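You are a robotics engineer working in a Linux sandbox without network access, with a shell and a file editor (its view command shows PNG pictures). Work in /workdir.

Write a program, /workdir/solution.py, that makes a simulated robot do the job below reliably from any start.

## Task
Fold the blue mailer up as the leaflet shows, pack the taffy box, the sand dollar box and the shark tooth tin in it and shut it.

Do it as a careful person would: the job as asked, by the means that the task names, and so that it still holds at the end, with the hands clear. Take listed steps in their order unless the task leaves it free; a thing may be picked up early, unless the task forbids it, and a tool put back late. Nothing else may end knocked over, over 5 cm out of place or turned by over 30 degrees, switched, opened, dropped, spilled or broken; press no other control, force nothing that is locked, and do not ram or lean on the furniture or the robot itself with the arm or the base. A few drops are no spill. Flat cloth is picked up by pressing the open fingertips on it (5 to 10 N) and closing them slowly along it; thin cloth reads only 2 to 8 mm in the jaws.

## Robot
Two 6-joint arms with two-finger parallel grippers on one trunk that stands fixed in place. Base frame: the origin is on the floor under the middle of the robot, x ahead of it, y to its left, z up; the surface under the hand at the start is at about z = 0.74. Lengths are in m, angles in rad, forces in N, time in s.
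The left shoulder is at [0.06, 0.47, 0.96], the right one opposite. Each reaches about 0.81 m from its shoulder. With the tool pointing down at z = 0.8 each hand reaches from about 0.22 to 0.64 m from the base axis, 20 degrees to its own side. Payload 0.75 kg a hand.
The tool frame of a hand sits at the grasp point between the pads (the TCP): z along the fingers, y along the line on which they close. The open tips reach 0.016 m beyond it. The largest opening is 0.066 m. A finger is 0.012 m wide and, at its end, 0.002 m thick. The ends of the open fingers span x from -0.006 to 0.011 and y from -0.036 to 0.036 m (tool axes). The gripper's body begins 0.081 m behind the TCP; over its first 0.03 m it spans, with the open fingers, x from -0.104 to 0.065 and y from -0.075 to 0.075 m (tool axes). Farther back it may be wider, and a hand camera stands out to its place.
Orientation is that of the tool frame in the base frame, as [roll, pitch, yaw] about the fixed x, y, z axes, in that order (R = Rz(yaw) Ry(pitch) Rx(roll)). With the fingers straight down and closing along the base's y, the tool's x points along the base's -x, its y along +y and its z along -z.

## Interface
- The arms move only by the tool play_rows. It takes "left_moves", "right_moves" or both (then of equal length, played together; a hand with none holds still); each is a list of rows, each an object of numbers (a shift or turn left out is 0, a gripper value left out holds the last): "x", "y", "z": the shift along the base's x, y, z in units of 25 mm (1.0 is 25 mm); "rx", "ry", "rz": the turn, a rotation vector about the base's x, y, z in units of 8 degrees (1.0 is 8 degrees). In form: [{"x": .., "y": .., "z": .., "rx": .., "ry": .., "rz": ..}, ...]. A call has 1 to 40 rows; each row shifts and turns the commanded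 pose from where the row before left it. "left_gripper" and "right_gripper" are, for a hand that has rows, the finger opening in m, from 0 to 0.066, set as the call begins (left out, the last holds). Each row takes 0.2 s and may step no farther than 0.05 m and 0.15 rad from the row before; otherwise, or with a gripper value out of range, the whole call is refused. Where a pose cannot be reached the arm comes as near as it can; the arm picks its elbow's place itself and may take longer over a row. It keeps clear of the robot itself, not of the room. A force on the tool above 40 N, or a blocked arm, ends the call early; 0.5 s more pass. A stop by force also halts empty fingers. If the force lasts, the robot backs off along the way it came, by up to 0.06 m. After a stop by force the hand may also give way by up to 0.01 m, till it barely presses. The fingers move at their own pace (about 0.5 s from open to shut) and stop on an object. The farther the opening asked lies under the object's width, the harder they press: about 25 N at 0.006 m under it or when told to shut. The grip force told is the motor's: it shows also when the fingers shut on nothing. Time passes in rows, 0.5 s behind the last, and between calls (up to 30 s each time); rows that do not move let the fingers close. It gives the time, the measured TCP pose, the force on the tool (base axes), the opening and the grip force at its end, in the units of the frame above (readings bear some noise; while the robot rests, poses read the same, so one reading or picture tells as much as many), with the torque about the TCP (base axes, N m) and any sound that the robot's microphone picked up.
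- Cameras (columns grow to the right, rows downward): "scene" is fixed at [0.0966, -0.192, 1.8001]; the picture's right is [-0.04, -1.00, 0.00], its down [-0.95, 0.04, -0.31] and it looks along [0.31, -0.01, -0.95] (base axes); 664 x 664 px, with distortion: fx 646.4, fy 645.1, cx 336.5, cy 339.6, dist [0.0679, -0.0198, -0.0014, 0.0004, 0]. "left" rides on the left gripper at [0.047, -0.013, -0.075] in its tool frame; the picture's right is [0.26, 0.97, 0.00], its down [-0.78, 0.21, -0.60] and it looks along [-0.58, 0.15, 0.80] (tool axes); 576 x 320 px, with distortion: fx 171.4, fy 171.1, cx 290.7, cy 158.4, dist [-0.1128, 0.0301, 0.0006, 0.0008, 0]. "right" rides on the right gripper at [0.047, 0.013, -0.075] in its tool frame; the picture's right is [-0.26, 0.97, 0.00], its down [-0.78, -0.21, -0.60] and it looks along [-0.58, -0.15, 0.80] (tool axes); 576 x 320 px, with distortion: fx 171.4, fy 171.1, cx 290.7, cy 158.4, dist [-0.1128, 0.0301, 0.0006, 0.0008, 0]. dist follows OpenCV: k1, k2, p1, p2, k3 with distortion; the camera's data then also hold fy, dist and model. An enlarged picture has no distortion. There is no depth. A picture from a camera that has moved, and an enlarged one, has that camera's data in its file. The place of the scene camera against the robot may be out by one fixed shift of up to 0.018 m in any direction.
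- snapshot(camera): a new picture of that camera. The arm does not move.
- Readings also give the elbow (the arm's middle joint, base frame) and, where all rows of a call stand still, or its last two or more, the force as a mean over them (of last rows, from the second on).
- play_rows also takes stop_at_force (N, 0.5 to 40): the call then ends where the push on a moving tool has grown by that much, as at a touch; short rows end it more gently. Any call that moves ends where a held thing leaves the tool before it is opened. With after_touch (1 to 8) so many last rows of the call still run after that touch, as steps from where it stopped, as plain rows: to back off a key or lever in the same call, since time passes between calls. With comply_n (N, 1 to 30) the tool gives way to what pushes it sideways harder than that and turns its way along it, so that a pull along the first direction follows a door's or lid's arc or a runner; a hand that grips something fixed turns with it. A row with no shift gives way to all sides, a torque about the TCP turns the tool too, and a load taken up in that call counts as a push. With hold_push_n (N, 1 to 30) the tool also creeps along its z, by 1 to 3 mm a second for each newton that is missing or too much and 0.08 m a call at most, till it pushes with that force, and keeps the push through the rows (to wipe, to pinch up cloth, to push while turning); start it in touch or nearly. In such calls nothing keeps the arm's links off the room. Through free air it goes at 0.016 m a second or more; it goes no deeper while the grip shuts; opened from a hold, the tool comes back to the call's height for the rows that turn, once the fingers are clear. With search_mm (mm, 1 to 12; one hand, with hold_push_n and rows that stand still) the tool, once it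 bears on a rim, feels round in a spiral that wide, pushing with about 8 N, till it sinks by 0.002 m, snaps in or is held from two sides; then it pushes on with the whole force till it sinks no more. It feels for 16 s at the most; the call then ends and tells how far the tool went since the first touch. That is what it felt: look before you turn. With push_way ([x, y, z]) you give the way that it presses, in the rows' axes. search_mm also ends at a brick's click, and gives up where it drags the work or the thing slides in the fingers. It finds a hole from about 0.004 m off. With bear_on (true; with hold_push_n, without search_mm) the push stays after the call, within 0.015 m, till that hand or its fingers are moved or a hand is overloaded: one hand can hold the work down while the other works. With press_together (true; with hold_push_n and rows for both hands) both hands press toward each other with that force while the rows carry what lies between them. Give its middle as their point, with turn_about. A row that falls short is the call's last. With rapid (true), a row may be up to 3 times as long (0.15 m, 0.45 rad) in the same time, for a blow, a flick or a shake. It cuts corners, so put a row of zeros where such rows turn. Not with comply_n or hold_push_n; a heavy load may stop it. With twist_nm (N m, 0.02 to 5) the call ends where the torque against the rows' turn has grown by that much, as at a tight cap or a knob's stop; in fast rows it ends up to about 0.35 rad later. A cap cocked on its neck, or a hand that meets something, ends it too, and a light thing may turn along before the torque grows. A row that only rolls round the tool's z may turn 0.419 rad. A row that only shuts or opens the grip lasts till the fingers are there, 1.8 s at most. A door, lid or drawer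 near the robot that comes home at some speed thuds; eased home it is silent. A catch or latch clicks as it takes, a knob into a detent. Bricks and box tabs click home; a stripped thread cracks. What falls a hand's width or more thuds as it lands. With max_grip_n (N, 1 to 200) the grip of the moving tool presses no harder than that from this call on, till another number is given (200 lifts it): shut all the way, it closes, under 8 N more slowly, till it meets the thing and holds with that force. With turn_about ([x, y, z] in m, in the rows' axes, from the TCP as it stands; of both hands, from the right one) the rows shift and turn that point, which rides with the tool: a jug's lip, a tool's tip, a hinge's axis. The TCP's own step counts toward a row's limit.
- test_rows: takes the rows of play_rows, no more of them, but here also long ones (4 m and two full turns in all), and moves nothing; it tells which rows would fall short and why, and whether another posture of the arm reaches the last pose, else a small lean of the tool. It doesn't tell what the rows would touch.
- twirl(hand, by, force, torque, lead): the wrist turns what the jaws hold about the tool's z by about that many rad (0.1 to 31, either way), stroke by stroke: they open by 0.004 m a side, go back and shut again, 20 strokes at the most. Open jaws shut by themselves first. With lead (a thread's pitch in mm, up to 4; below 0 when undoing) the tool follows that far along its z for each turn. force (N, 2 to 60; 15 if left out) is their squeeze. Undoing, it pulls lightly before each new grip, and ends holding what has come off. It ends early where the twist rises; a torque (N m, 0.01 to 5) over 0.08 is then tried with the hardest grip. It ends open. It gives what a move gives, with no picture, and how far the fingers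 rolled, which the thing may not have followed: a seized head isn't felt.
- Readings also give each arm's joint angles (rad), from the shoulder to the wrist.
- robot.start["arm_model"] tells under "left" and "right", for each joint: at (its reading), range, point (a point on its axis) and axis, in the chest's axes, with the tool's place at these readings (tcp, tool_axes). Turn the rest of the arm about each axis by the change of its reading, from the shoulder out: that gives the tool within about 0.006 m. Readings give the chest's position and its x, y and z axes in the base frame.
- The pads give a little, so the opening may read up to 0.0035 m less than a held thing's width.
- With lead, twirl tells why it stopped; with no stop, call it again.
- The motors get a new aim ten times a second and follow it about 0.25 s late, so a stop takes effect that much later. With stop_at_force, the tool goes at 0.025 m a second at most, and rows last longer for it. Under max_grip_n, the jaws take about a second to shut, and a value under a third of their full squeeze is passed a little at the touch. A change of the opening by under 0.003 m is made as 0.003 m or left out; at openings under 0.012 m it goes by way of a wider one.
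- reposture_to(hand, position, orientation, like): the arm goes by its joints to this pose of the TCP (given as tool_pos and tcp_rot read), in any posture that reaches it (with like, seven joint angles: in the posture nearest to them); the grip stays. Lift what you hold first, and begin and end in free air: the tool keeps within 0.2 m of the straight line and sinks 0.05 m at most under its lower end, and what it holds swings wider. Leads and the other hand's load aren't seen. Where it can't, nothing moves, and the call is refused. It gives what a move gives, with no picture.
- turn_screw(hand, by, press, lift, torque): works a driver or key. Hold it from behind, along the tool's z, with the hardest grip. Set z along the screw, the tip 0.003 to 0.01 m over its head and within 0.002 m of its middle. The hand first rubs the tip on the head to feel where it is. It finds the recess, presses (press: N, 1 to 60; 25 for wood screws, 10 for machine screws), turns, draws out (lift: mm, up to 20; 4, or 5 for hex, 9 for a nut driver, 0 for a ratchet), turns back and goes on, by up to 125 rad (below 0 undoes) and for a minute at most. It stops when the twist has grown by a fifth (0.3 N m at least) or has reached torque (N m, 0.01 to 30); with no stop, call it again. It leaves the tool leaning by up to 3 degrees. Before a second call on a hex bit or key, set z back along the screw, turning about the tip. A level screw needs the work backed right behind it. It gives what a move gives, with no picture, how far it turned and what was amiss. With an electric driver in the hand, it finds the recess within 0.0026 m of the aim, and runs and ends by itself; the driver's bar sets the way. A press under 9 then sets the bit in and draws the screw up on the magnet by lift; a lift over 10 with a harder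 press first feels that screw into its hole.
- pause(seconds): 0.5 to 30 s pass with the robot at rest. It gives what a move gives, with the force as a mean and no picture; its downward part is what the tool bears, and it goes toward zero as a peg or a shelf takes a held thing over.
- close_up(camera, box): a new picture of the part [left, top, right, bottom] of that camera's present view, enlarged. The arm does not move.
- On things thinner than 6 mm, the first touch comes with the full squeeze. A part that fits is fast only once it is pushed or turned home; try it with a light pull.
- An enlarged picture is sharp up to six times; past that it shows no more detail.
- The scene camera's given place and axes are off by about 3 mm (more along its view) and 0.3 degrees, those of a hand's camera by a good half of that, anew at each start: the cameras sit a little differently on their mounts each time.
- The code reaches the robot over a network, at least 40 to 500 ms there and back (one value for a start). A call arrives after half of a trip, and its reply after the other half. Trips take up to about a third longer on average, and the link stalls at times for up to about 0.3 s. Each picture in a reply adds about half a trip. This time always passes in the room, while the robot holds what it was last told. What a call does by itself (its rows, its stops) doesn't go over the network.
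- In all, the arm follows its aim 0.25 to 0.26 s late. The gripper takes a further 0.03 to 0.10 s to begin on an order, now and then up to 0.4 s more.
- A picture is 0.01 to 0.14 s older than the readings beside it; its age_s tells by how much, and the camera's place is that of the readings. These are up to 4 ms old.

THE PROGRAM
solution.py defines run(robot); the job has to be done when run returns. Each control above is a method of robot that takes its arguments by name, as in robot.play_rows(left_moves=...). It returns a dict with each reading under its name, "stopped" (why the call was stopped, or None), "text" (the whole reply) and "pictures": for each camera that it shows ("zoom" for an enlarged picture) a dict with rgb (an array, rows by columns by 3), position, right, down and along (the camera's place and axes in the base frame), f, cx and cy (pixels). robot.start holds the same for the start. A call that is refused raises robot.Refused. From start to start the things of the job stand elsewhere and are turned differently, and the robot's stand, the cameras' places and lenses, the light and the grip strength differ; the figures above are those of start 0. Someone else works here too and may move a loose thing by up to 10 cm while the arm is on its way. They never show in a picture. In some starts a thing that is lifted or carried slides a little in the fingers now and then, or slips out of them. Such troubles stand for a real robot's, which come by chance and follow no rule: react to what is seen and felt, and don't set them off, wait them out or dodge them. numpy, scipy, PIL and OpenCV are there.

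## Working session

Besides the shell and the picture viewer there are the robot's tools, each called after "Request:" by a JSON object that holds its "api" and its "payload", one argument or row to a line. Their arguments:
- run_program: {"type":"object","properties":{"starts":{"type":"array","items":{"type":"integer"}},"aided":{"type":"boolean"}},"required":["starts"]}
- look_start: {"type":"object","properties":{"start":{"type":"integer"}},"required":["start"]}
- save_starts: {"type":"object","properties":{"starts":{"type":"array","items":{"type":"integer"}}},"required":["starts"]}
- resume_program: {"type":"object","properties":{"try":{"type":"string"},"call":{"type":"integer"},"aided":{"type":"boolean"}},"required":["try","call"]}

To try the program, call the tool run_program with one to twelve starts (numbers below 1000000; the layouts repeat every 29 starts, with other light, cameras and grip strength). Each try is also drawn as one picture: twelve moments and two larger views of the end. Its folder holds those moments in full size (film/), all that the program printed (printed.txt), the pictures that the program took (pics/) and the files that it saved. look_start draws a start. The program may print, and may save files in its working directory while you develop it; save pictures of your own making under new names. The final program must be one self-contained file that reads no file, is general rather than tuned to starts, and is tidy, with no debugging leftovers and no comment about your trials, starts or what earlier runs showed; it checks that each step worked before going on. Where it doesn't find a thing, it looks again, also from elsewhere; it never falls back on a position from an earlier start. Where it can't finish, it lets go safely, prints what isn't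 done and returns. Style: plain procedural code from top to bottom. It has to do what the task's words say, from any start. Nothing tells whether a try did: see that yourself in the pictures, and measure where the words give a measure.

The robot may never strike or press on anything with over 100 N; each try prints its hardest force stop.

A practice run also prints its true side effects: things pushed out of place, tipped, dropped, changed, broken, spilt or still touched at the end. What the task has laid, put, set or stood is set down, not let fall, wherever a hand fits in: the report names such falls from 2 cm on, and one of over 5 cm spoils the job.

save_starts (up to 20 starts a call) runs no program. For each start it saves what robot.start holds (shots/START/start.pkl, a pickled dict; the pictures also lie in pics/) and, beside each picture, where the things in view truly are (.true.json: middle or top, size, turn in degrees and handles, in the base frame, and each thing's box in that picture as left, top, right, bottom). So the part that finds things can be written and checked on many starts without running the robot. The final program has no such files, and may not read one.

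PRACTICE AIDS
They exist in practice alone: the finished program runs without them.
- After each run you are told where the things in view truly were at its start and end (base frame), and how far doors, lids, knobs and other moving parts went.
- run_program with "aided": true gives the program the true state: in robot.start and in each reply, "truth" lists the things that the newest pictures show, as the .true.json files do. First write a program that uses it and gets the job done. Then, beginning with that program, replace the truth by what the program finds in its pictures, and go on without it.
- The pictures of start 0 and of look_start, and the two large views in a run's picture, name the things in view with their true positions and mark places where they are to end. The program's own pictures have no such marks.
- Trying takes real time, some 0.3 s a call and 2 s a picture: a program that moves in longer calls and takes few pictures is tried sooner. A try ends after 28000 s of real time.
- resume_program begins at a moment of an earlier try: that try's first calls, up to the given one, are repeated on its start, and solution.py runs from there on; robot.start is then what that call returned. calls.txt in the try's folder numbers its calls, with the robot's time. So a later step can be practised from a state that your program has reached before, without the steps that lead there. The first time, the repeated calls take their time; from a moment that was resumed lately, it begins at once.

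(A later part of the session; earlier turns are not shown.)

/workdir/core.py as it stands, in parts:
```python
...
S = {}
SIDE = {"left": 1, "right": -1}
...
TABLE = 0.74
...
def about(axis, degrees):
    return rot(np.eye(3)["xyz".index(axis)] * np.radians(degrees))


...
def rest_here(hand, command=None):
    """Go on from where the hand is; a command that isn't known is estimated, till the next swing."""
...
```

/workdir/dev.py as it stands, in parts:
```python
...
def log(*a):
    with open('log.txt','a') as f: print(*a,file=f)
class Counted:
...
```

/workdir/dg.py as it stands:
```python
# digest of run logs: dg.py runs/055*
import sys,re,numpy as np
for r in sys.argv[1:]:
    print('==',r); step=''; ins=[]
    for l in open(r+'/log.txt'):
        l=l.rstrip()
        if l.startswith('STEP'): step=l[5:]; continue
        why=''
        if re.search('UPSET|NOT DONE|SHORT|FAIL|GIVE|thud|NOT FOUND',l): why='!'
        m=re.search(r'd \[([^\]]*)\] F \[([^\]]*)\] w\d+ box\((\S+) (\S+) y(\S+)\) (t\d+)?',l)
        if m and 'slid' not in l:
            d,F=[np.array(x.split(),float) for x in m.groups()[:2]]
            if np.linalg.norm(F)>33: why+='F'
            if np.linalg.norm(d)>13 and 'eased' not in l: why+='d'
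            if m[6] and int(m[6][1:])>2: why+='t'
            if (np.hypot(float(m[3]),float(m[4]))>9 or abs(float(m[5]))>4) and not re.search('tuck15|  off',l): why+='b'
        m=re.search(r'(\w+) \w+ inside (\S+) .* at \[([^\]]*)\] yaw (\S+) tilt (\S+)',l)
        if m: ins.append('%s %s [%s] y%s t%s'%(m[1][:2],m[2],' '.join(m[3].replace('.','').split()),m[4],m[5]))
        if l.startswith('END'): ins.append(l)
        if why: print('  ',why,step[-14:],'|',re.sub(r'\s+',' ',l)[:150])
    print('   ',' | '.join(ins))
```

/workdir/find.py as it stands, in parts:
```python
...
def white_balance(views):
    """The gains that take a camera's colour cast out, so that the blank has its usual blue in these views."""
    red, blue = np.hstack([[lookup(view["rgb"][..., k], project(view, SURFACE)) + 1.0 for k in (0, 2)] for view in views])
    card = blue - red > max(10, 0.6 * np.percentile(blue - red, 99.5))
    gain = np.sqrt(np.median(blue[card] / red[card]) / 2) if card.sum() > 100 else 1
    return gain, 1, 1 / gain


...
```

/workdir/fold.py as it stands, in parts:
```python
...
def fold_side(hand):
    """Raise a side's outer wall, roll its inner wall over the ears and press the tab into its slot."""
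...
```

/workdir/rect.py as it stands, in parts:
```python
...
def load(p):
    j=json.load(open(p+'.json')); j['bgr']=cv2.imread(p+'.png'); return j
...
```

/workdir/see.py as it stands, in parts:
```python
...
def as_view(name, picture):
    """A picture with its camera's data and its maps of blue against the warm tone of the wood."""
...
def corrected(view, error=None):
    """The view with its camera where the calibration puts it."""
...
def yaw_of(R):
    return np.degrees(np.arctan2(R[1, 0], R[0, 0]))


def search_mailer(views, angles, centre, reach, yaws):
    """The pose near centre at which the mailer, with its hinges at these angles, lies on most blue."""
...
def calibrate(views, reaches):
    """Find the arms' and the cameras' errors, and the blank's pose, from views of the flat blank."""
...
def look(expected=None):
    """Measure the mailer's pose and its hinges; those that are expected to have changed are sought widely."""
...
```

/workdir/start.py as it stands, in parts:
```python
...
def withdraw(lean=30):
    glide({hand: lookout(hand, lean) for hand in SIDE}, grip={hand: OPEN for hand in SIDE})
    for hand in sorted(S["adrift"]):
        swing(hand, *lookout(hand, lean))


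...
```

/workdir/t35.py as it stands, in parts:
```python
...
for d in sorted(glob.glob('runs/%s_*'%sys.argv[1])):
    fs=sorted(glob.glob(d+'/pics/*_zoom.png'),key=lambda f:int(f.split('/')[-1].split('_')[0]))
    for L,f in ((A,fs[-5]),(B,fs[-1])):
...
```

```bash
cd /workdir && ./F >/dev/null; for r in 3023 3024; do echo == $r; grep -h "^cal" runs/076_start$r/log.txt; sed -n '/STEP folding the left side/,$p' runs/076_start$r/log.txt | sed 's/  */ /g' | cut -c1-150; done; python3 dg.py runs/076*
```

```text
== 3023
cal box(0 0 y-1) 0.25 0.014 [78, 83, 89, 92, 95]
STEP folding the left side
 LOOK 28 err(-0.1 -0.1 y-0.5) moved 0 mis 0.0151 1.11e+03 
 hold r tip [14 -5 3] d [2 0 0] F [-5 5 25] w0 box(-1 1 y-1) 
 LOOK 29 err(0.3 -0.6 y-0.5) moved 2 mis 0.0337 754 
 edge l tip [-208 -24 2] d [ 1 -2 2] F [-10 -5 4] w66 box(0 -1 y-0) 
 pried l tip [-189 -23 46] d [ 3 -1 2] F [-8 -2 -2] w66 box(1 -0 y-0) lI=36 lT=14
 let go l tip [-223 -22 27] d [0 0 2] F [2 2 4] w66 box(1 -1 y-1) lI=16 lT=-1
 under l tip [-194 -23 6] d [ 3 -1 2] F [-4 -5 4] w36 box(1 -1 y-1) 
 up l tip [-73 -25 103] d [ 3 -3 2] F [-8 -8 3] w36 box(1 -0 y-0) lBE=89 lI=26 lO=86 lT=7
 off l tip [-169 -1 64] d [ 1 -1 2] F [-4 -7 4] w48 box(1 -0 y-0) lBE=85 lI=18 lO=40 lT=1
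 LOOK 30 err(0.5 -0.0 y-0.3) moved 1 mis 0.052 763 0.0526 763 lO=40(+0)
 o85 l tip [-94 -2 85] d [ 3 -2 4] F [-7 -6 3] w48 box(1 -0 y-0) lBE=88 lO=84
 roll102 l tip [-68 -5 53] d [-3 -5 -5] F [-6 -5 7] w48 box(1 -0 y-0) lI=35 lO=89 lT=94
 roll130 l tip [-47 0 27] d [-3 0 -3] F [-9 -7 5] w48 box(1 -0 y-0) lI=41
 pinch l tip [-72 -2 22] d [ 1 -2 -3] F [11 7 -2] w37 box(-0 -1 y-1) lI=50
 pinch l tip [-75 -3 22] d [ 2 -3 0] F [12 8 -4] w30 box(-0 -2 y-1) lI=57 lT=97
 STOP call 364 stopped in row 2 (left hand): the held thing left the tool; the commanded pose is now the measured one
 pinch l tip [-79 -2 22] d [0 0 0] F [1 0 0] w22 box(1 -2 y-1) lI=88 lT=76
 STOP call 365 stopped in row 2 (left hand): the held thing left the tool; the commanded pose is now the measured one
 pinch l tip [-83 -1 18] d [0 0 0] F [-3 -2 -2] w12 box(2 -1 y-1) lI=107 lT=70
 hard l tip [-83 -1 18] d [0 0 0] F [-2 -1 0] w8 box(2 -0 y-1) lI=110
 eased l tip [-83 -1 18] d [ 2 -1 2] F [ 2 1 21] w8 box(2 -1 y-1) lI=108
 hard l tip [-83 1 21] d [2 1 4] F [-3 -1 0] w8 box(3 -0 y-1) lI=111
 eased l tip [-84 0 19] d [1 0 3] F [-1 1 21] w8 box(2 -0 y-1) lI=108
 hard l tip [-81 1 23] d [4 1 6] F [ 0 0 -1] w8 box(4 2 y-1) lI=111
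 eased l tip [-82 1 21] d [3 1 5] F [ 7 4 24] w8 box(3 2 y-1) lI=101 lT=79
 TEXT 384 heard: click
 hard l tip [-80 3 24] d [5 3 7] F [1 1 0] w8 box(6 3 y-1) 
 eased l tip [-81 2 23] d [4 2 7] F [ 4 3 25] w8 box(5 3 y-1) t1 lI=97 lT=83
 off l tip [-83 1 101] d [2 1 1] F [ 0 1 -8] w40 box(7 4 y-1) 
 LOOK 31 err(0.5 -0.6 y-0.9) moved 8 mis 0.0154 1.19e+03 lO=90(+1)
CKPT folding the left side 397 t=609
STEP folding the right side
 LOOK 32 err(0.6 -1.0 y-0.8) moved 0 mis 0.0162 1.07e+03 
 hold l tip [-11 -5 4] d [1 0 1] F [ 3 1 21] w0 box(2 0 y-1) 
 LOOK 33 err(0.2 -0.9 y-0.5) moved 2 mis 0.0371 716 
 edge r tip [209 -22 1] d [0 0 1] F [12 -7 2] w66 box(-0 -1 y-0) 
 pried r tip [189 -22 45] d [-3 0 2] F [ 7 -1 -3] w66 box(-1 -1 y-1) B=88 rI=35 rT=15
 let go r tip [223 -21 26] d [0 1 1] F [-1 2 3] w66 box(-1 -1 y-1) rI=15 rT=2
 under r tip [195 -23 3] d [-2 -1 0] F [ 4 -6 4] w36 box(-1 -1 y-1) 
 up r tip [ 75 -23 102] d [-1 -1 1] F [ 7 -8 3] w36 box(-1 -1 y-1) rI=27 rO=83 rT=10
 off r tip [171 1 62] d [1 1 0] F [ 3 -7 5] w48 box(-1 -1 y-1) rI=17 rO=39 rT=4
 LOOK 34 err(0.2 -0.6 y-0.8) moved 1 mis 0.0476 723 0.0476 723 rO=39(+0) rBE=75(-10)
 o85 r tip [96 -1 82] d [-1 -1 1] F [ 7 -7 4] w48 box(0 -1 y-1) rBE=89 rO=82
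 roll102 r tip [69 -4 51] d [ 3 -4 -7] F [ 5 -6 7] w48 box(0 -1 y-1) rI=31 rO=90 rT=98
 roll130 r tip [48 1 27] d [ 5 1 -3] F [ 8 -7 5] w48 box(0 -1 y-1) rI=39
 pinch r tip [74 -1 22] d [ 1 -1 -3] F [-11 8 -2] w38 box(2 -2 y0) rI=48
 pinch r tip [77 -2 19] d [ 0 -2 -3] F [-12 9 -4] w28 box(1 -2 y0) rI=59
 pinch r tip [81 -1 19] d [ 0 -1 0] F [-7 5 0] w21 box(2 -1 y0) rI=88 rT=77
 STOP call 433 stopped in row 2 (right hand): the held thing left the tool; the commanded pose is now the measured one
 pinch r tip [84 -1 18] d [0 0 0] F [-2 2 1] w10 box(0 -1 y0) rI=108 rT=70
 hard r tip [84 -1 18] d [0 0 0] F [ 1 -1 0] w8 box(-1 0 y0) 
 eased r tip [85 -1 18] d [ 0 -1 2] F [-1 1 22] w8 box(-1 0 y-1) rT=75
 hard r tip [82 2 21] d [-3 2 4] F [-3 2 -1] w8 box(-3 3 y0) rI=103 rT=78
 TEXT 442 heard: click
 eased r tip [83 2 21] d [-2 2 5] F [-1 2 25] w8 box(-3 2 y0) rI=100 rT=81
 off r tip [87 -1 99] d [ 2 -1 -1] F [ 0 0 -8] w40 box(-3 3 y0) 
 LOOK 35 err(1.0 -0.4 y-0.3) moved 5 mis 0.00651 991 rO=87(-3)
CKPT folding the right side 453 t=690
== 3024
cal box(0 0 y-0) 0.26 0.011 [82, 84, 85, 88, 94]
STEP folding the left side
 LOOK 27 err(0.3 0.2 y-0.4) moved 0 mis 0.0144 1.05e+03 
 hold r tip [13 -5 4] d [1 0 1] F [ 0 -1 21] w0 box(-0 1 y-0) 
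 LOOK 28 err(0.7 0.2 y-0.1) moved 1 mis 0.0165 739 
 edge l tip [-208 -21 2] d [1 1 2] F [-9 -3 2] w66 box(1 0 y-0) 
 pried l tip [-191 -20 45] d [1 2 1] F [-5 2 -5] w66 box(0 0 y-0) lI=26 lT=20
 let go l tip [-226 -21 26] d [-4 1 1] F [1 1 4] w66 box(0 0 y-0) lI=9 lT=6
 under l tip [-197 -19 6] d [0 3 2] F [-3 -5 5] w36 box(0 0 y-0) 
 up l tip [-77 -22 102] d [-1 0 2] F [-7 -5 3] w36 box(0 0 y-0) lBE=88 lI=19 lO=83 lT=15
 off l tip [-172 2 63] d [-2 2 1] F [-4 -5 4] w48 box(0 0 y-0) lBE=85 lI=11 lO=38 lT=8
 LOOK 29 err(0.2 0.7 y-0.3) moved 0 mis 0.0558 765 0.0558 765 lO=39(+1) lFE=77(-10) lI=19(+8)
 o85 l tip [-97 2 83] d [0 2 2] F [-6 -6 3] w48 box(0 1 y-0) lO=80
 roll102 l tip [-69 -2 55] d [-4 -2 -3] F [-4 -4 8] w48 box(0 1 y-0) lBE=89 lI=31 lO=88 lT=93
 roll130 l tip [-48 4 29] d [-4 4 -1] F [-2 -1 4] w48 box(-1 1 y-0) lI=41 lT=96
 pinch l tip [-77 0 20] d [-4 0 -5] F [11 8 0] w39 box(-7 -2 y-0) lI=49
 pinch l tip [-80 -1 19] d [-3 -1 -3] F [11 7 -4] w28 box(-5 -2 y-0) lI=60
 STOP call 355 stopped in row 2 (left hand): the held thing left the tool; the commanded pose is now the measured one
 pinch l tip [-83 0 19] d [0 0 0] F [6 3 0] w21 box(-4 -2 y-1) lI=88 lT=78
 STOP call 356 stopped in row 2 (left hand): the held thing left the tool; the commanded pose is now the measured one
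 pinch l tip [-85 1 19] d [0 0 0] F [-2 -2 0] w10 box(-1 -1 y-1) lFE=90 lI=108 lT=70
 hard l tip [-85 1 19] d [0 0 0] F [1 1 1] w8 box(0 -0 y-0) 
 eased l tip [-85 1 18] d [0 1 2] F [ 3 3 23] w8 box(0 -0 y-0) lI=101 lT=79
 TEXT 363 heard: click
 hard l tip [-81 3 22] d [4 3 5] F [0 0 0] w8 box(3 4 y-0) 
 eased l tip [-82 3 21] d [3 3 5] F [ 8 6 24] w8 box(3 3 y-0) B=88 lI=96 lT=85
 off l tip [-85 0 99] d [ 0 0 -1] F [ 2 1 -6] w39 box(3 3 y-0) 
 LOOK 30 err(0.7 0.1 y-0.3) moved 3 mis 0.0133 1.15e+03 lO=91(+1)
CKPT folding the left side 376 t=559
STEP folding the right side
 LOOK 31 err(0.8 0.0 y-0.3) moved 0 mis 0.0141 1.08e+03 
 hold l tip [-11 -5 4] d [1 0 1] F [ 4 2 22] w0 box(2 1 y-0) 
 LOOK 32 err(0.5 -0.2 y0.0) moved 2 mis 0.0528 664 0.0528 664 rFE=79(-8)
 edge r tip [208 -21 1] d [-1 1 1] F [11 -4 4] w66 box(0 -0 y0) 
 pried r tip [188 -21 46] d [-4 1 3] F [ 6 -1 -2] w66 box(-0 -0 y-0) rI=36 rT=15
 let go r tip [220 -22 26] d [-3 0 1] F [-2 2 4] w66 box(-0 -0 y-0) rI=16 rT=-0
 under r tip [194 -23 4] d [-3 -1 0] F [ 4 -6 4] w36 box(-0 -0 y-0) 
 up r tip [ 75 -24 103] d [-1 -2 2] F [ 8 -6 2] w36 box(-0 -0 y-0) rI=29 rO=83 rT=8
 off r tip [170 0 62] d [0 0 0] F [ 3 -7 4] w48 box(-0 -0 y-0) rI=18 rO=38 rT=2
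 LOOK 33 err(0.3 -0.0 y-0.4) moved 1 mis 0.0575 700 0.0575 700 rO=39(+1) rFE=79(-8) rBE=76(-8)
 o85 r tip [94 -2 81] d [-2 -2 -1] F [ 6 -7 2] w48 box(0 -0 y-0) rBE=89 rO=83
 roll102 r tip [69 -4 50] d [ 4 -4 -8] F [ 4 -5 7] w48 box(0 -0 y-0) rI=36 rO=88 rT=98
 roll130 r tip [47 0 26] d [ 3 0 -4] F [ 9 -6 6] w48 box(0 -0 y-0) rI=40
 pinch r tip [72 0 21] d [-1 0 -4] F [-11 7 -3] w37 box(1 -0 y1) rI=48
 pinch r tip [78 -1 19] d [ 1 -1 -3] F [-10 6 -5] w28 box(3 -0 y1) rI=58
 STOP call 411 stopped in row 2 (right hand): the held thing left the tool; the commanded pose is now the measured one
 pinch r tip [80 0 19] d [0 0 0] F [ 4 -4 1] w21 box(1 1 y1) rI=77 rT=88
 pinch r tip [83 0 19] d [-2 0 1] F [-12 7 -2] w13 box(1 1 y1) rI=104 rT=71
 hard r tip [84 0 19] d [-1 0 1] F [-7 5 -3] w8 box(0 2 y-0) rI=110
 TEXT 414 heard: click
 eased r tip [85 0 18] d [0 0 2] F [ 1 -2 25] w8 box(0 1 y-0) rI=98 rT=82
 hard r tip [81 3 22] d [-4 3 5] F [0 0 0] w8 box(-3 4 y-0) 
 eased r tip [81 3 22] d [-4 3 6] F [-5 4 25] w9 box(-3 4 y-0) rI=94 rT=86
 off r tip [ 84 1 100] d [-1 1 0] F [ 0 1 -7] w40 box(-4 5 y-0) 
 LOOK 34 err(0.5 0.1 y-0.7) moved 6 mis 0.00973 948 rO=90(+0)
CKPT folding the right side 432 t=641
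== runs/076_start3023
    
== runs/076_start3024
    
```

```bash
cd /workdir && for r in 3023 3024; do echo == $r; grep close_up runs/075_start$r/calls.txt | awk '{printf "%s:%s ", $1,$2}'; echo; ls runs/075_start$r/pics | grep zoom.png | sed 's/_zoom.png//' | tr '\n' ' '; echo; done; sed -n 300,362p runs/075_start3024/calls.txt | awk '{printf "%s:%s:%s ", $1,$2,substr($4,1,4)}'; echo; echo; sed -n 320,376p runs/076_start3024/calls.txt | awk '{printf "%s:%s:%s ", $1,$2,substr($4,1,4)}'; echo; cat t20.py
```

```text
== 3023
15:14.7 99:142.6 112:153.3 147:210.7 157:223.3 166:234.6 178:248.6 188:259.7 193:264.7 200:274.7 218:311.0 223:315.9 231:325.1 247:352.5 262:386.8 268:396.0 280:421.3 286:432.9 292:437.9 313:480.6 319:492.5 325:497.4 346:540.7 351:548.4 358:558.3 373:582.9 382:595.4 387:604.4 394:614.1 409:639.1 418:651.0 423:659.7 430:669.2 445:694.1 454:704.4 460:717.2 471:737.6 476:744.4 483:754.0 498:778.6 507:790.6 512:799.0 519:808.6 534:833.2 
017 119 133 173 184 194 207 218 223 231 251 256 265 282 299 305 319 325 331 354 360 367 389 394 402 418 427 432 440 455 465 470 477 493 502 508 520 525 532 548 557 562 570 585 
== 3024
15:13.3 84:107.8 97:117.5 133:177.7 142:188.5 152:200.2 162:209.8 167:214.4 174:224.1 192:259.3 197:263.6 205:272.2 221:299.0 236:331.8 242:340.4 254:363.6 260:374.7 266:379.2 287:420.4 293:432.4 299:436.9 320:478.3 325:485.5 332:494.6 347:517.8 392:588.0 397:592.1 403:600.6 414:623.5 420:635.4 431:655.4 436:662.2 444:672.6 489:729.5 494:733.4 500:745.2 507:758.0 513:770.4 524:789.6 530:801.0 537:813.7 543:827.2 
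017 100 114 156 166 177 188 194 201 222 227 236 254 270 277 290 297 303 326 332 338 361 366 374 389 437 442 448 460 466 478 483 491 538 543 549 557 563 574 581 588 594 
300:439.6:play 301:443.9:play 302:446.4:paus 303:447.8:play 304:450.1:play 305:454.5:play 306:457.1:paus 307:458.4:play 308:459.6:play 309:461.6:play 310:462.9:play 311:466.5:play 312:468.1:play 313:470.2:play 314:471.0:play 315:472.4:play 316:477.0:play 317:478.0:paus 318:478.1:snap 319:478.2:snap 320:478.3:clos 321:484.2:play 322:485.2:paus 323:485.3:snap 324:485.4:snap 325:485.5:clos 326:486.9:play 327:488.7:play 328:493.3:play 329:494.3:paus 330:494.4:snap 331:494.5:snap 332:494.6:clos 333:495.7:play 334:497.9:play 335:500.1:play 336:502.1:paus 337:503.5:play 338:506.9:play 339:507.6:play 340:509.8:play 341:513.0:play 342:514.9:play 343:516.5:play 344:517.5:paus 345:517.6:snap 346:517.7:snap 347:517.8:clos 348:519.9:play 349:522.3:play 350:523.0:play 351:524.6:play 352:527.2:play 353:528.7:play 354:529.6:play 355:530.6:play 356:531.6:play 357:532.5:play 358:533.7:play 359:535.9:play 360:536.6:play 361:537.4:play 362:538.2:play 

320:481.2:paus 321:486.1:play 322:487.2:paus 323:487.3:snap 324:487.3:snap 325:487.4:clos 326:488.9:play 327:490.7:play 328:495.3:play 329:496.3:paus 330:496.4:snap 331:496.5:snap 332:496.6:clos 333:497.8:play 334:500.1:play 335:502.3:play 336:504.4:paus 337:505.5:play 338:509.1:play 339:509.9:play 340:512.0:play 341:515.2:play 342:517.2:play 343:518.8:play 344:519.8:paus 345:519.9:snap 346:519.9:snap 347:520.0:clos 348:522.0:play 349:524.5:play 350:525.3:play 351:526.9:play 352:529.5:play 353:530.4:play 354:531.9:play 355:533.4:play 356:534.9:play 357:536.4:play 358:537.5:play 359:539.7:play 360:540.6:play 361:541.5:play 362:542.3:play 363:543.2:play 364:544.4:play 365:546.6:play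 366:547.4:play 367:548.3:play 368:549.5:play 369:555.1:play 370:555.9:repo 371:556.7:repo 372:557.7:paus 373:557.8:snap 374:557.9:snap 375:557.9:clos 376:559.3:paus 
# replay calibration from a run's pics: t20.py [-d] run...
import sys,glob,json,time
exec(''.join(open(f).read() for f in 'core.py see.py find.py act.py start.py'.split()).replace('  #dev','#dev').replace('\r',''),globals()) if 0 else None
src=''.join(open(f).read() for f in 'core.py see.py find.py act.py start.py items.py'.split())
exec('\n'.join(l for l in src.split('\n') if not l.endswith('#dev')))
np.set_printoptions(precision=2,suppress=True,linewidth=200)
SPOIL=lambda x:x
def pic(f):
    d=json.load(open(f[:-4]+'.json')); d={k:(np.array(v) if isinstance(v,list) else v) for k,v in d.items()}
    d['rgb']=SPOIL(cv2.imread(f)[:,:,::-1].copy()); n=f.split('_')[-1][:-4]; n='scene' if n=='zoom' else n
    return as_view(n,d)
def replay(r,draw=False,first=0):
    S.update(balance={},arm={h:{'q':None} for h in SIDE},angles={},error={"left": np.zeros(18), "right": np.zeros(18), "scene": np.zeros(6)})
    fs=sorted(glob.glob(r+'/pics/*.png'))[3+first:28+first]; views=[pic(f) for f in fs]
    S['balance']={c:white_balance([v for v in views[:7] if v['name']==c]) for c in S['error']}; views=[as_view(v['name'],v) for v in views]; print(np.array([b[0] for b in S['balance'].values()]),end=' ')
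    S["box"] = search_mailer([corrected(view) for view in views[:7]], {}, (0.38, 0), 0.25, range(-180, 180, 15))
    m0,k0=calibrate(views[:7], (0.03, 0.025, 0.02, 0.012, 0.008, 0.005))
    miss, matches = calibrate(views, (0.03, 0.025, 0.02, 0.015, 0.012, 0.008, 0.005, 0.003, 0.003))
    print(r[5:],len(m0),S['box'][0]*1e3,'%.1f'%yaw_of(S['box'][1]),'med %.2f'%np.median(miss),'out %.3f'%(miss>1.5).mean(),[len(m[0]) for m in matches])
    if draw:
        print(np.degrees(S['error']['left'][:6]),np.degrees(S['error']['right'][:6]))
        poses=panel_poses(S['box'],{}); ims=[]
        for v,m in zip(views,matches):
            if v['name']=='scene': continue
            v=corrected(v); im=v['rgb'].copy()
            for x in project(v,placed(poses,EDGES[0],EDGES[1])): cv2.circle(im,tuple(int(round(k)) for k in x),1,(255,0,0),-1)
            for x in m[2]: cv2.circle(im,tuple(int(round(k)) for k in x),2,(0,255,0),-1)
            ims.append(cv2.resize(im,(384,213),interpolation=cv2.INTER_AREA))
        cv2.imwrite('m0.png',np.vstack([np.hstack(ims[i:i+4]) for i in range(0,24,4)])[:,:,::-1])
    return views
if __name__=='__main__':
    for r in sys.argv[1:]:
        if r!='-d': replay(r,'-d' in sys.argv)
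```

```bash
cd /workdir && cat see.py
```

```text
def mount(hand):
    """Nominal place and axes of a hand's camera in its tool frame."""
    s = SIDE[hand]
    axes = np.array([[0.2560 * s, 0.9667, 0], [-0.7762, 0.2055 * s, -0.5960], [-0.5761, 0.1528 * s, 0.8030]]).T
    return np.array([0.047, -0.0128 * s, -0.0758]), Rotation.from_matrix(axes).as_matrix()


def ramp(values, low, high):
    return np.clip((values - low) / (high - low), 0, 1)


def as_view(name, picture):
    """A picture with its camera's data and its maps of blue against the warm tone of the wood."""
    view = dict(picture, name=name, axes=np.array([picture["right"], picture["down"], picture["along"]]).T)
    red, _, blue = np.moveaxis(picture["rgb"] * np.float32(S["balance"].get(name, 1)), 2, 0)
    view["contrast"], view["tone"] = blue - red, (blue - red) / (blue + red + 30)
    view["card"] = ramp(view["tone"], 0.14, 0.24) - ramp(view["tone"], -0.06, -0.14)
    if name in SIDE:
        place, axes = mount(name)
        R = Rotation.from_matrix(view["axes"] @ axes.T).as_matrix()
        view["q"] = inverse(name, view["position"] - R @ place, R, near=S["arm"][name]["q"])
    return view


def hand_view(hand):
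    return as_view(hand, S["robot"].snapshot(camera=hand)["pictures"][hand])


def scene_view(centre, width):
    """An enlarged picture of the scene camera, about that wide at that place."""
    scene = S["scene"]
    size = np.array(scene["rgb"].shape[1::-1])
    half = min(size.min() / 2 - 1, width / 2 * scene["f"] / np.linalg.norm(centre - scene["position"]))
    middle = np.clip(project(scene, centre), half, size - half)
    box = [int(k) for k in np.r_[middle - half, middle + half]]
    return as_view("scene", S["robot"].close_up(camera="scene", box=box)["pictures"]["zoom"])


def corrected(view, error=None):
    """The view with its camera where the calibration puts it."""
    name = view["name"]
    e = S["error"][name] if error is None else error
    if name == "scene":
        return dict(view, position=view["position"] + e[:3], axes=rot(e[3:]) @ view["axes"])
    p, R = true_pose(name, view["q"], e)
    place, axes = mount(name)
    return dict(view, position=p + R @ (place + e[12:15]), axes=R @ rot(e[15:]) @ axes)


def project(view, points):
    d = (points - view["position"]) @ view["axes"]
    z = np.maximum(d[..., 2], 0.35 * np.hypot(d[..., 0], d[..., 1]) + 1e-6)
    x, y = d[..., 0] / z, d[..., 1] / z
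    k1, k2, p1, p2 = view.get("dist", np.zeros(4))[:4]
    r2 = x * x + y * y
    k = 1 + k1 * r2 + k2 * r2 * r2
    x, y = x * k + 2 * p1 * x * y + p2 * (r2 + 2 * x * x), y * k + p1 * (r2 + 2 * y * y) + 2 * p2 * x * y
    return np.stack([view["f"] * x + view["cx"], view.get("fy", view["f"]) * y + view["cy"]], -1)


def lookup(image, pixels):
    return map_coordinates(image, [pixels[..., 1], pixels[..., 0]], order=1)


def grid(*ranges):
    return np.stack(np.meshgrid(*ranges, indexing="ij"), -1).reshape(-1, len(ranges))


def around(middle, reach, step):
    return middle + step * np.arange(-round(reach / step), round(reach / step) + 1)


def best_place(views, marks, places, yaws):
    """Score, place and yaw at which a thing's marks (a map's name, points on the thing, weights) are all seen best."""
    best = (-np.inf,)
    places = np.c_[places, np.full(len(places), TABLE)]
    for yaw in yaws:
        spots = [(key, places[:, None] + points @ about("z", yaw).T, weights) for key, points, weights in marks]
        seen = np.array([np.min([(lookup(view[key], project(view, points)) * weights).mean(1)
                                 for key, points, weights in spots], 0) for view in views])
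        score = (seen * np.abs(seen)).sum(0)
        top = (score > score.max() - 0.01) & (np.abs(places - places[score.argmax()]).max(1) < 0.03)
        best = max(best, (score.max(), places[top].mean(0), yaw), key=lambda found: found[0])
    return best


def square(centre, reach, step):
    return grid(around(centre[0], reach, step), around(centre[1], reach, step))


def draw_blank():
    """The mailer's panels: the panel each hangs on, the way out from its crease, that crease, its outline (mm)."""
    both = lambda half: half + [(-u, v) for u, v in half]
    panels = {"floor": (None, (0, 1), 0, both([(88.3, -51.5), (88.3, 51.5)])),
              "front": ("floor", (0, -1), 51.5, both([(84.8, -109.5), (84.8, -51.5)])),
              "back": ("floor", (0, 1), 51.5, both([(84.8, 51.5), (84.8, 109.5)])),
              "lid": ("back", (0, 1), 109.5, both([(77, 109.5), (77, 209.1)])),
              "tuck": ("lid", (0, 1), 209.1, both([(72.3, 209.1), (72.3, 239), (70.5, 246.5), (65.7, 254),
                                                   (58, 258.8), (50, 260.3)]))}
    ear = np.array([(84.8, 54.7), (128, 54.7), (131.8, 58.8), (131.8, 91.2), (107, 105.8), (84.8, 107.3)])
    wing = [(77, 112), (92.5, 116.5), (101.5, 123), (109, 131), (119.5, 145), (125.6, 154.5), (125.6, 185), (77, 202.8)]
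    for side in SIDE:
        for name, parent, outline in (
                ("front ear", "front", ear * (1, -1)), ("back ear", "back", ear), ("wing", "lid", wing),
                ("outer wall", "floor", [(88.3, -53), (88.3, 53), (146.3, 53), (146.3, -53)]),
                ("wall top", side + " outer wall", [(146.3, -49.3), (146.3, 49.3), (153.1, 49), (153.1, -49)]),
                ("inner wall", side + " wall top", [(153.1, -49), (153.1, 49), (208.8, 45.5), (208.8, -45.5)])):
            panels[side + " " + name] = (parent, (-SIDE[side], 0), outline[0][0], np.array(outline) * (-SIDE[side], 1))
    return {name: (parent, np.array([*out, 0.0]), crease / 1000, ConvexHull(np.array(outline) / 1000))
            for name, (parent, out, crease, outline) in panels.items()}


PANELS = draw_blank()


def within(hull, points):
    return (points[:, :2] @ hull.equations[:, :2].T + hull.equations[:, 2]).max(1) <= 0


def sample_blank():
    """Points along the panels' edges (panel, point, way out, is a crease) and over their faces (panel, point)."""
    edges, faces = [], []
    spots = grid(around(0, 0.21, 0.01), around(0.075, 0.19, 0.01), [0])
    for k, (_, _, _, hull) in enumerate(PANELS.values()):
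        faces += [(k, spot) for spot in spots[within(hull, spots)]]
        for (a, b), line in zip(hull.points[hull.simplices], hull.equations):
            count = int(np.linalg.norm(b - a) / 0.006)
            edges += [(k, np.r_[a + (b - a) * (i + 0.5) / count, 0], np.r_[line[:2], 0]) for i in range(count)]
    panel, point, out = map(np.array, zip(*edges))
    crease = np.any([within(hull, point + 0.0005 * out) for *_, hull in PANELS.values()], 0)
    return (panel, point, out, crease), tuple(map(np.array, zip(*faces)))


EDGES, FACES = sample_blank()


def panel_poses(box, angles):
    """Axes and origin of every panel's middle plane."""
    poses = {None: (box[1], box[0] + 0.0015 * UP)}
    for name, (parent, out, crease, _) in PANELS.items():
        R, origin = poses[parent]
        Q = R @ rot(np.radians(angles.get(name, 0)) * np.array([out[1], -out[0], 0]))
        poses[name] = Q, origin + (R - Q) @ out * crease
    return tuple(map(np.array, zip(*list(poses.values())[1:])))


def turned(poses, panel, vectors):
    return np.einsum("nij,nj->ni", poses[0][panel], vectors)


def placed(poses, panel, points):
    return turned(poses, panel, points) + poses[1][panel]


def covered(poses, eye, rays, names=PANELS):
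    """Which rays from the eye meet one of these panels."""
    hit = np.zeros(len(rays), bool)
    for R, origin, (name, (*_, hull)) in zip(*poses, PANELS.items()):
        if name in names:
            start, way = (eye - origin) @ R, rays @ R
            far = -start[2] / (way[:, 2] + 1e-12)
            hit |= (far > 0) & within(hull, start + far[:, None] * way)
    return hit


def match_outline(view, poses, reach):
    """Pair the model's outline against the table with the edges seen within reach (m) of it."""
    panel, point, out, crease = EDGES
    spot, outward, normal = placed(poses, panel, point), turned(poses, panel, out), poses[0][panel][:, :, 2]
    ray = spot - view["position"]
    aside = np.cross(np.cross(outward, normal), ray)
    aside *= (np.sign((aside * outward).sum(1)) / (np.linalg.norm(aside, axis=1) + 1e-12))[:, None]
    skin = 0.0015 * np.where(crease[:, None], aside, -np.sign((ray * normal).sum(1))[:, None] * normal)
    free = ~covered(poses, view["position"], ray + 0.004 * aside)
    panel, spot, aside, along = panel[free], (spot + skin)[free], aside[free], np.cross(outward, normal)[free]
    pixel = project(view, spot)
    across = (project(view, spot + 0.001 * along) - pixel)[:, ::-1] * (1, -1)
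    across /= np.linalg.norm(across, axis=1, keepdims=True) + 1e-12
    per_mm = ((project(view, spot + 0.001 * aside) - pixel) * across).sum(1)
    across, per_mm = across * np.sign(per_mm)[:, None], np.abs(per_mm) + 1e-3
    steps = around(0, 4 + min(45, np.max(per_mm, initial=0) * reach * 1000 + 1), 0.5)
    line = pixel[:, None] + steps[:, None] * across[:, None]
    contrast, card = lookup(view["contrast"], line), lookup(view["card"], line)
    drop = contrast[:, 4:-8] - contrast[:, 8:-4]
    near = np.abs(steps[6:-6]) <= per_mm[:, None] * reach * 1000 + 0.5
    good = (card[:, :-12] > 0.5) & (card[:, 12:] < -0.5) & near & (drop > 10)
    good[:, 1:-1] &= (drop[:, 1:-1] >= drop[:, :-2]) & (drop[:, 1:-1] > drop[:, 2:])
    good[:, [0, -1]] = False
    seen = good.any(1)
    k = (drop * good).argmax(1)[seen]
    a, b, c = (drop[seen, k + i] for i in (-1, 0, 1))
    offset = steps[6:-6][k] + 0.25 * (a - c) / (a - 2 * b + c)
    panel, across = panel[seen], across[seen]
    point = np.einsum("nji,nj->ni", poses[0][panel], spot[seen] - poses[1][panel])
    return panel, point, pixel[seen] + offset[:, None] * across, across / (0.5 * per_mm[seen, None] + 0.4)


def settle(model, spread, reaches):
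    """Adjust a model (numbers -> views and panel poses) till its outline lies on the edges seen."""
    def misses(x):
        views, poses = model(x * spread)
        return np.concatenate([((project(view, placed(poses, panel, point)) - pixel) * scale).sum(1)
                               for view, (panel, point, pixel, scale) in zip(views, matches)])

    x = np.zeros(len(spread))
    for reach in reaches:
        views, poses = model(x * spread)
        matches = [match_outline(view, poses, reach) for view in views]
        miss = misses(x)
        slope = np.array([misses(x + d) - miss for d in 0.01 * np.eye(len(x))]) * 100
        weighted = 0.25 * slope / (1 + (miss / (reach * 300)) ** 2)
        step = -np.linalg.solve(weighted @ slope.T + np.eye(len(x)), weighted @ miss + x)
        x = x + step
    return x * spread, np.abs(miss + step @ slope), matches


def shifted(box, x):
    return box[0] + (x[0], x[1], 0), about("z", x[2]) @ box[1]


def yaw_of(R):
    return np.degrees(np.arctan2(R[1, 0], R[0, 0]))


def search_mailer(views, angles, centre, reach, yaws):
    """The pose near centre at which the mailer, with its hinges at these angles, lies on most blue."""
    points = placed(panel_poses((np.zeros(3), np.eye(3)), angles), *FACES)[::3]
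    for step in (0.025, 0.008):
        _, centre, yaw = best_place(views, [("card", points, 1)], square(centre, reach, step), yaws)
        reach, yaws = step, around(yaw, 12, 4)
    return centre, about("z", yaw)


def calibrate(views, reaches):
    """Find the arms' and the cameras' errors, and the blank's pose, from views of the flat blank."""
    arm = np.r_[np.radians([0.5, 0.7, 0.7, 3, 3, 3]), [0.001] * 3, [0.0035] * 3, [0.002] * 3, [0.0035] * 3]
    spread = np.r_[arm, arm, [0.01] * 3, [0.005] * 3, 0.05, 0.05, 20]
    errors = lambda x: {"left": x[:18], "right": x[18:36], "scene": x[36:42]}
    model = lambda x: ([corrected(view, errors(x)[view["name"]]) for view in views],
                       panel_poses(shifted(S["box"], x[42:]), {}))
    x, miss, matches = settle(model, spread, reaches)
    S["error"], S["box"] = errors(x), shifted(S["box"], x[42:])
    return miss, matches


def blue_under(views, poses, flap, others):
    """How much blue, less wood, the panels of a flap cover in the views where the other panels don't."""
    panel, point = (part[np.isin(np.array(list(PANELS))[FACES[0]], flap)] for part in FACES)
    spots, normals = placed(poses, panel, point), poses[0][panel][:, :, 2]
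    total = -3 * (spots[:, 2] < TABLE - 0.008).sum()
    for view in views:
        rays = spots - view["position"]
        facing = np.abs((rays * normals).sum(1)) / np.linalg.norm(rays, axis=1)
        free = ~covered(poses, view["position"], rays, others)
        total += (lookup(view["card"], project(view, spots)) * facing)[free].sum()
    return total


def scan_hinge(views, box, angles, name, expected):
    """The hinge's angle at which its flap accounts best for the blue that the other panels leave over."""
    flap = [name]
    for other, (parent, *_) in PANELS.items():
        flap += [other] * (parent in flap)
    doubt = 0.08 + 16 * sum(PANELS[part][3].volume for part in flap)
    score = lambda angle: blue_under(views, panel_poses(box, dict(angles, **{name: angle})), flap,
                                     set(PANELS) - set(flap)) - doubt * abs(angle - expected)
    return max(expected + 6 * np.arange(round((-36 - expected) / 6), round((126 - expected) / 6)), key=score)


def fit_mailer(views, box, expected, changed, loose):
    """Fit the mailer to the views: its pose, its hinges' angles, the share of it on wood, and the blue it covers."""
    angles, free = dict(expected), list(dict.fromkeys(changed + loose))
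    bent = lambda x: dict(angles, **{name: angles[name] + d for name, d in zip(free, x[3:])})
    for _ in range(4):
        angles.update({name: expected[name] for name in loose if name not in changed})
        for name in changed * min(2, len(changed)):
            angles[name] = scan_hinge(views, box, angles, name, expected[name])
        x, _, _ = settle(lambda x: (views, panel_poses(shifted(box, x), bent(x))),
                         np.r_[0.015, 0.015, 8, [8] * len(free)], (0.02, 0.015, 0.01, 0.006, 0.004, 0.003, 0.003))
        box, angles = shifted(box, x), bent(x)
        if np.hypot(x[0], x[1]) < 0.003 and abs(x[2]) < 1:
            break
    poses, names = panel_poses(box, angles), list(PANELS)
    card = np.concatenate([lookup(view["card"], project(view, placed(poses, *FACES))) for view in views])
    return box, angles, (1 + (card < -0.5).sum()) / (1 + (np.abs(card) > 0.5).sum()), \
        sum(blue_under(views, poses, [name], names[:k]) for k, name in enumerate(names))


def loose_hinges():
    """The creased hinges that nothing holds in place yet."""
    standing = [side for side in SIDE if S["angles"].get(side + " inner wall", 0) > 70]
    parts = " front ear", " back ear", " outer wall", " wall top", " inner wall"
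    held = [side + part for side in standing for part in parts]
    return [name for name in S["angles"] if name not in held + ["front", "back"] * bool(standing)]


def look(expected=None):
    """Measure the mailer's pose and its hinges; those that are expected to have changed are sought widely."""
    wait(0.5)
    pictures = [hand_view(hand) for hand in SIDE] + [scene_view(S["box"][0] + S["box"][1] @ (0, 0.05, 0.05), 0.55)]
    keep('look', pictures, expected=expected)  #dev
    views, loose = [corrected(view) for view in pictures], loose_hinges()
    box, angles, changed = S["box"], dict(S["angles"], **(expected or {})), list(expected or {})
    S["box"], S["angles"], misfit, blue = fit_mailer(views, box, angles, changed, loose)
    fits = [misfit, blue]  #dev
    if misfit > 0.04:
        moved = search_mailer(views, angles, box[0], 0.15, around(yaw_of(box[1]), 60, 15))
        moved = fit_mailer(views, moved, angles, changed, loose)
        fits += moved[2:]  #dev
        if moved[2] < misfit and moved[3] > blue + 15:
            S["box"], S["angles"] = moved[:2]
    report(box, fits, changed, loose)  #dev
    return pictures
```

```bash
cd /workdir && cat > rebuild.py <<'E'
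import json
def pic(f):
    d=json.load(open(f[:-4]+'.json')); d={k:(np.array(v) if isinstance(v,list) else v) for k,v in d.items()}
    d['rgb']=cv2.imread(f)[:,:,::-1].copy(); n=f.split('_')[-1][:-4]; n='scene' if n=='zoom' else n
    return as_view(n,d)
def rebuild(robot,r,box,angles,n=0):
    """state of a try of the final build, from its pictures"""
    r='/workdir/runs/'+r
    S.update(robot=Counted(robot,n),reply=robot.start,adrift=set(),heard=[],items={},held=None,holder=None,skip=0,gauge=0,balance={},arm={h:{'q':None} for h in SIDE},angles={},error={"left": np.zeros(18), "right": np.zeros(18), "scene": np.zeros(6)})
    S['scene']=pic(r+'/pics/000_scene.png')
    c='/workdir/cal_%s.pkl'%r.split('/')[-1]
    if not os.path.exists(c):
        fs=sorted(glob.glob(r+'/pics/*.png'))[3:28]; views=[pic(f) for f in fs]
        S['balance']={c:white_balance([v for v in views[:7] if v['name']==c]) for c in S['error']}; views=[as_view(v['name'],v) for v in views]
        S["box"] = search_mailer([corrected(view) for view in views[:7]], {}, (0.38, 0), 0.25, range(-180, 180, 15))
        calibrate(views[:7], (0.03, 0.025, 0.02, 0.012, 0.008, 0.005))
        calibrate(views, (0.03, 0.025, 0.02, 0.015, 0.012, 0.008, 0.005, 0.003, 0.003))
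        pickle.dump((S['balance'],S['error'],S['box']),open(c,'wb'))
    S['balance'],S['error'],S['flat']=pickle.load(open(c,'rb'))
    S['box']=np.array([box[0],box[1],TABLE]),about('z',box[2]); S['angles']=dict(angles)
    if robot.start:
        for h in SIDE: rest_here(h)
EARS={'front':84,'back':82,'lid':-21,**{s+e:86 for s in SIDE for e in (' front ear',' back ear')}}
E
cat > t36.py <<'E'
exec(''.join(open(f).read() for f in 'core.py dev.py see.py find.py act.py start.py items.py fold.py lid.py rebuild.py'.split()))
class R: start={}; Refused=Exception
import sys
for r in sys.argv[1:]:
    rebuild(R,r,(0,0,0),{})
    print(r,S['flat'][0]*1e3,'%.1f'%yaw_of(S['flat'][1]))
    for h in SIDE: e=S['error'][h]; print('  ',h,np.degrees(e[:6]).round(2),(e[6:9]*1e3).round(1),np.degrees(e[9:12]).round(2),(e[12:15]*1e3).round(1),np.degrees(e[15:]).round(2))
E
python3 t36.py 075_start3023 076_start3023 075_start3024 076_start3024
cat > e35.py <<'E'
def run(robot):
    rebuild(robot,'075_start3023',(.378,-.021,-90),EARS,346)
    withdraw(); look(dict(EARS)); look()
    try: fold_side('left')
    except Upset as e: log('UPSET',e)
E
./B rebuild.py e35.py
```

```text
075_start3023 [338.1178  17.6095 740.    ] -126.0
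   left [-0.44  0.52 -0.45  3.49  1.63  1.61] [ 0.3 -2.7 -0.2] [ 0.16 -0.24 -0.07] [ 0.2 -0.5 -3.8] [-0.08 -0.07  0.01]
   right [ 1.01  0.34 -0.34 -2.05 -1.38  2.15] [-0.4  2.7 -0.4] [0.02 0.02 0.16] [-2.7  2.   0.1] [ 0.06 -0.1  -0.01]
076_start3023 [337.9005  17.7714 740.    ] -126.0
   left [-0.43  0.54 -0.41  3.51  1.62  1.59] [ 0.3 -2.7  0.1] [ 0.14 -0.25 -0.07] [ 0.3 -0.7 -3.6] [-0.1  -0.1   0.01]
   right [ 1.03  0.4  -0.42 -2.06 -1.35  2.14] [-0.5  2.8 -0.5] [0.02 0.03 0.17] [-2.5  2.  -0.2] [ 0.05 -0.11 -0.01]
075_start3024 [333.8811 -27.3864 740.    ] -68.9
   left [ 0.03  0.45 -0.44  0.83  0.69  2.92] [0.1 0.3 0.5] [ 0.04 -0.08  0.01] [ 0.3 -2.1 -0.9] [-0.11  0.04  0.03]
   right [-1.32 -0.13 -0.3   5.49 -0.81  0.2 ] [-0.1 -0.4 -0.4] [ 0.21  0.17 -0.21] [-1.5  1.1  1.2] [ 0.   -0.23 -0.01]
076_start3024 [334.2637 -27.5854 740.    ] -68.9
   left [ 0.03  0.46 -0.46  0.82  0.69  2.92] [0.  0.2 0.8] [ 0.08 -0.11  0.  ] [ 0.2 -1.7 -0.6] [-0.09  0.03  0.03]
   right [-1.36 -0.1  -0.35  5.48 -0.75  0.17] [-0.1 -0.2 -0.5] [ 0.25  0.16 -0.22] [-1.5  0.9  1.2] [ 0.01 -0.21 -0.01]
```

Request:
{"api": "resume_program", "payload": {
  "try": "075_start3023",
  "call": 346,
  "aided": true
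}}

```text
start 3023: the program ran to its end; ended at 630 s after 66 calls; force stops 0; side effects: none; picture: runs/077_start3023/film.png
truly, at the start (base frame, m): blue mailer middle [0.337, 0.014, 0.741], turned -127.0 degrees; taffy box middle [0.46, 0.309, 0.748], turned -120.0 degrees; blue mailer inside top [0.34, 0.012, 0.743], turned -127.0 degrees; sand dollar box middle [0.562, -0.231, 0.748], turned -94.0 degrees; shark tooth tin middle [0.408, -0.303, 0.748], turned 61.0 degrees; blue mailer left front ear middle [0.337, 0.147, 0.741], turned to -0.0 degrees (shut 90.0, open 0.0); blue mailer left outer wall middle [0.407, 0.108, 0.741], turned to -0.0 degrees (shut 90.0, open 0.0); blue mailer front wall middle [0.272, 0.062, 0.741], turned to 0.0 degrees (shut 90.0, open 0.0); blue mailer left wall top middle [0.426, 0.134, 0.741], turned to -0.0 degrees (shut 90.0, open 0.0); blue mailer left inner wall middle [0.445, 0.16, 0.741], turned to -0.0 degrees (shut 90.0, open 0.0); blue mailer left back ear middle [0.464, 0.053, 0.741], turned to 0.0 degrees (shut 90.0, open 0.0); blue mailer back wall middle [0.402, -0.034, 0.741], turned to -0.0 degrees (shut 90.0, open 0.0); blue mailer right wall top middle [0.248, -0.106, 0.741], turned to -0.0 degrees (shut 90.0, open 0.0); blue mailer right outer wall middle [0.267, -0.08, 0.741], turned to -0.0 degrees (shut 90.0, open 0.0); blue mailer right inner wall middle [0.229, -0.132, 0.741], turned to -0.0 degrees (shut 90.0, open 0.0); blue mailer right back ear middle [0.336, -0.119, 0.741], turned to 0.0 degrees (shut 90.0, open 0.0)
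truly, at the end (base frame, m): blue mailer middle [0.386, -0.005, 0.742], turned -91.0 degrees; taffy box middle [0.368, 0.453, 0.748], turned 179.0 degrees; blue mailer inside top [0.39, -0.005, 0.743], turned -91.0 degrees; sand dollar box middle [0.465, -0.438, 0.748], turned 179.0 degrees; shark tooth tin middle [0.363, -0.436, 0.748], turned 31.0 degrees; blue mailer right lid wing middle [0.456, -0.105, 0.846], turned to 1.4 degrees (shut 90.0, open 0.0); blue mailer left lid wing middle [0.461, 0.091, 0.846], turned to 1.4 degrees (shut 90.0, open 0.0); blue mailer left wall top middle [0.388, 0.08, 0.8], turned to 81.5 degrees (shut 90.0, open 0.0); blue mailer right inner wall middle [0.382, -0.186, 0.742], turned to -0.0 degrees (shut 90.0, open 0.0); blue mailer right wall top middle [0.383, -0.155, 0.742], turned to 0.1 degrees (shut 90.0, open 0.0); blue mailer left outer wall middle [0.388, 0.083, 0.771], turned to 89.6 degrees (shut 90.0, open 0.0); blue mailer right back ear middle [0.414, -0.093, 0.77], turned to 85.4 degrees (shut 90.0, open 0.0); blue mailer left inner wall middle [0.388, 0.076, 0.772], turned to 97.7 degrees (shut 90.0, open 0.0); blue mailer right front ear middle [0.354, -0.09, 0.77], turned to 88.1 degrees (shut 90.0, open 0.0); blue mailer left front ear middle [0.358, 0.081, 0.77], turned to 89.4 degrees (shut 90.0, open 0.0); blue mailer right outer wall middle [0.383, -0.123, 0.742], turned to -0.0 degrees (shut 90.0, open 0.0)
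truly, parts that move: blue mailer left front ear turns from 90 (shut) to 0 (open) degrees: -0 at the start, -34.5 to 157.1 on the way, 89.4 at the end; blue mailer left outer wall turns from 90 (shut) to 0 (open) degrees: -0 at the start, -0 to 90.3 on the way, 89.6 at the end; blue mailer front wall turns from 90 (shut) to 0 (open) degrees: 0 at the start, 0 to 148.5 on the way, 88.3 at the end; blue mailer left wall top turns from 90 (shut) to 0 (open) degrees: -0 at the start, -0 to 94.9 on the way, 81.5 at the end; blue mailer left inner wall turns from 90 (shut) to 0 (open) degrees: -0 at the start, -0.1 to 110.2 on the way, 97.7 at the end; blue mailer left back ear turns from 90 (shut) to 0 (open) degrees: 0 at the start, -27.9 to 152.6 on the way, 89.4 at the end; blue mailer back wall turns from 90 (shut) to 0 (open) degrees: -0 at the start, -0.1 to 146.4 on the way, 88 at the end; blue mailer right wall top turns from 90 (shut) to 0 (open) degrees: -0 at the start, -0 to 0.2 on the way, 0.1 at the end
```

```bash
cd /workdir
sed 's/  */ /g' runs/077_start3023/log.txt | cut -c1-150
```

```text
 LOOK 1 err(3.9 -1.5 y-0.5) moved 23 mis 0.0123 1.4e+03 F=88(+nan) B=85(+nan) Lid=-21(+nan) lFE=86(-2) lBE=86(+0) rFE=85(-3) rBE=85(-1)
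 LOOK 2 err(3.9 -1.5 y-0.5) moved 0 mis 0.0123 1.4e+03 
 LOOK 3 err(4.1 -1.2 y-0.9) moved 0 mis 0.0113 1.13e+03 
 hold r tip [12 -5 4] d [0 0 1] F [-4 2 20] w0 box(3 -0 y-1) B=84 F=88 Lid=-20 lBE=85 lFE=88 rBE=86 rFE=88
 LOOK 4 err(3.9 -1.6 y-0.4) moved 2 mis 0.0295 762 
 edge l tip [-208 -22 1] d [1 0 1] F [-12 -9 3] w66 box(4 -2 y-0) 
 pried l tip [-191 -22 43] d [1 0 0] F [-9 -2 -2] w66 box(4 -2 y-1) lI=31 lT=15
 let go l tip [-221 -23 25] d [ 2 -1 0] F [2 1 4] w66 box(4 -2 y-0) lI=13 lT=1
 under l tip [-195 -22 4] d [2 0 0] F [-3 -7 5] w36 box(5 -2 y-0) 
 up l tip [-76 -24 102] d [ 0 -2 1] F [-7 -8 3] w36 box(4 -2 y-1) lBE=88 lI=24 lO=84 lT=10
 off l tip [-170 0 63] d [0 0 1] F [-4 -8 5] w48 box(4 -2 y-1) lBE=85 lI=15 lO=39 lT=3
 LOOK 5 err(3.7 -1.3 y-0.8) moved 1 mis 0.0457 771 0.0511 776 lO=39(+0)
 o85 l tip [-96 -2 82] d [ 1 -2 1] F [-6 -8 5] w48 box(4 -1 y-1) lBE=88 lO=82
 roll102 l tip [-68 -4 53] d [-2 -4 -5] F [-6 -6 9] w48 box(4 -1 y-1) lI=40 lO=90 lT=89
 roll130 l tip [-48 0 27] d [-5 0 -3] F [-8 -6 5] w48 box(4 -1 y-1) lI=44 lT=94
 pinch l tip [-75 -2 22] d [-2 -2 -3] F [ 3 3 -3] w39 box(2 -2 y-1) lI=52
 pinch l tip [-76 -2 21] d [ 1 -2 -1] F [13 8 -4] w31 box(3 -2 y-1) lI=59
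 STOP call 392 stopped in row 2 (left hand): the held thing left the tool; the commanded pose is now the measured one
 pinch l tip [-80 -2 20] d [0 0 0] F [-3 -2 -1] w20 box(4 -2 y-1) lI=82 lT=84
 STOP call 393 stopped in row 2 (left hand): the held thing left the tool; the commanded pose is now the measured one
 pinch l tip [-83 -1 19] d [0 0 0] F [-2 -1 -1] w12 box(6 -1 y-1) lI=109 lT=70
 hard l tip [-83 -1 20] d [0 0 0] F [-2 -1 1] w8 box(6 -1 y-1) 
 eased l tip [-83 -1 18] d [ 2 -1 2] F [ 5 3 24] w8 box(6 -2 y-1) lI=103 lT=77
 hard l tip [-84 1 20] d [1 1 3] F [-1 -1 0] w8 box(5 1 y-1) 
 TEXT 402 heard: click
 eased l tip [-84 0 19] d [1 0 3] F [-4 -2 23] w8 box(5 -0 y-1) B=88 lI=99 lT=82
 off l tip [-83 2 100] d [2 2 0] F [ 0 0 -8] w40 box(7 2 y-1) 
 LOOK 6 err(3.8 -1.4 y-0.1) moved 4 mis 0.0111 1.16e+03 lO=90(+1)
```

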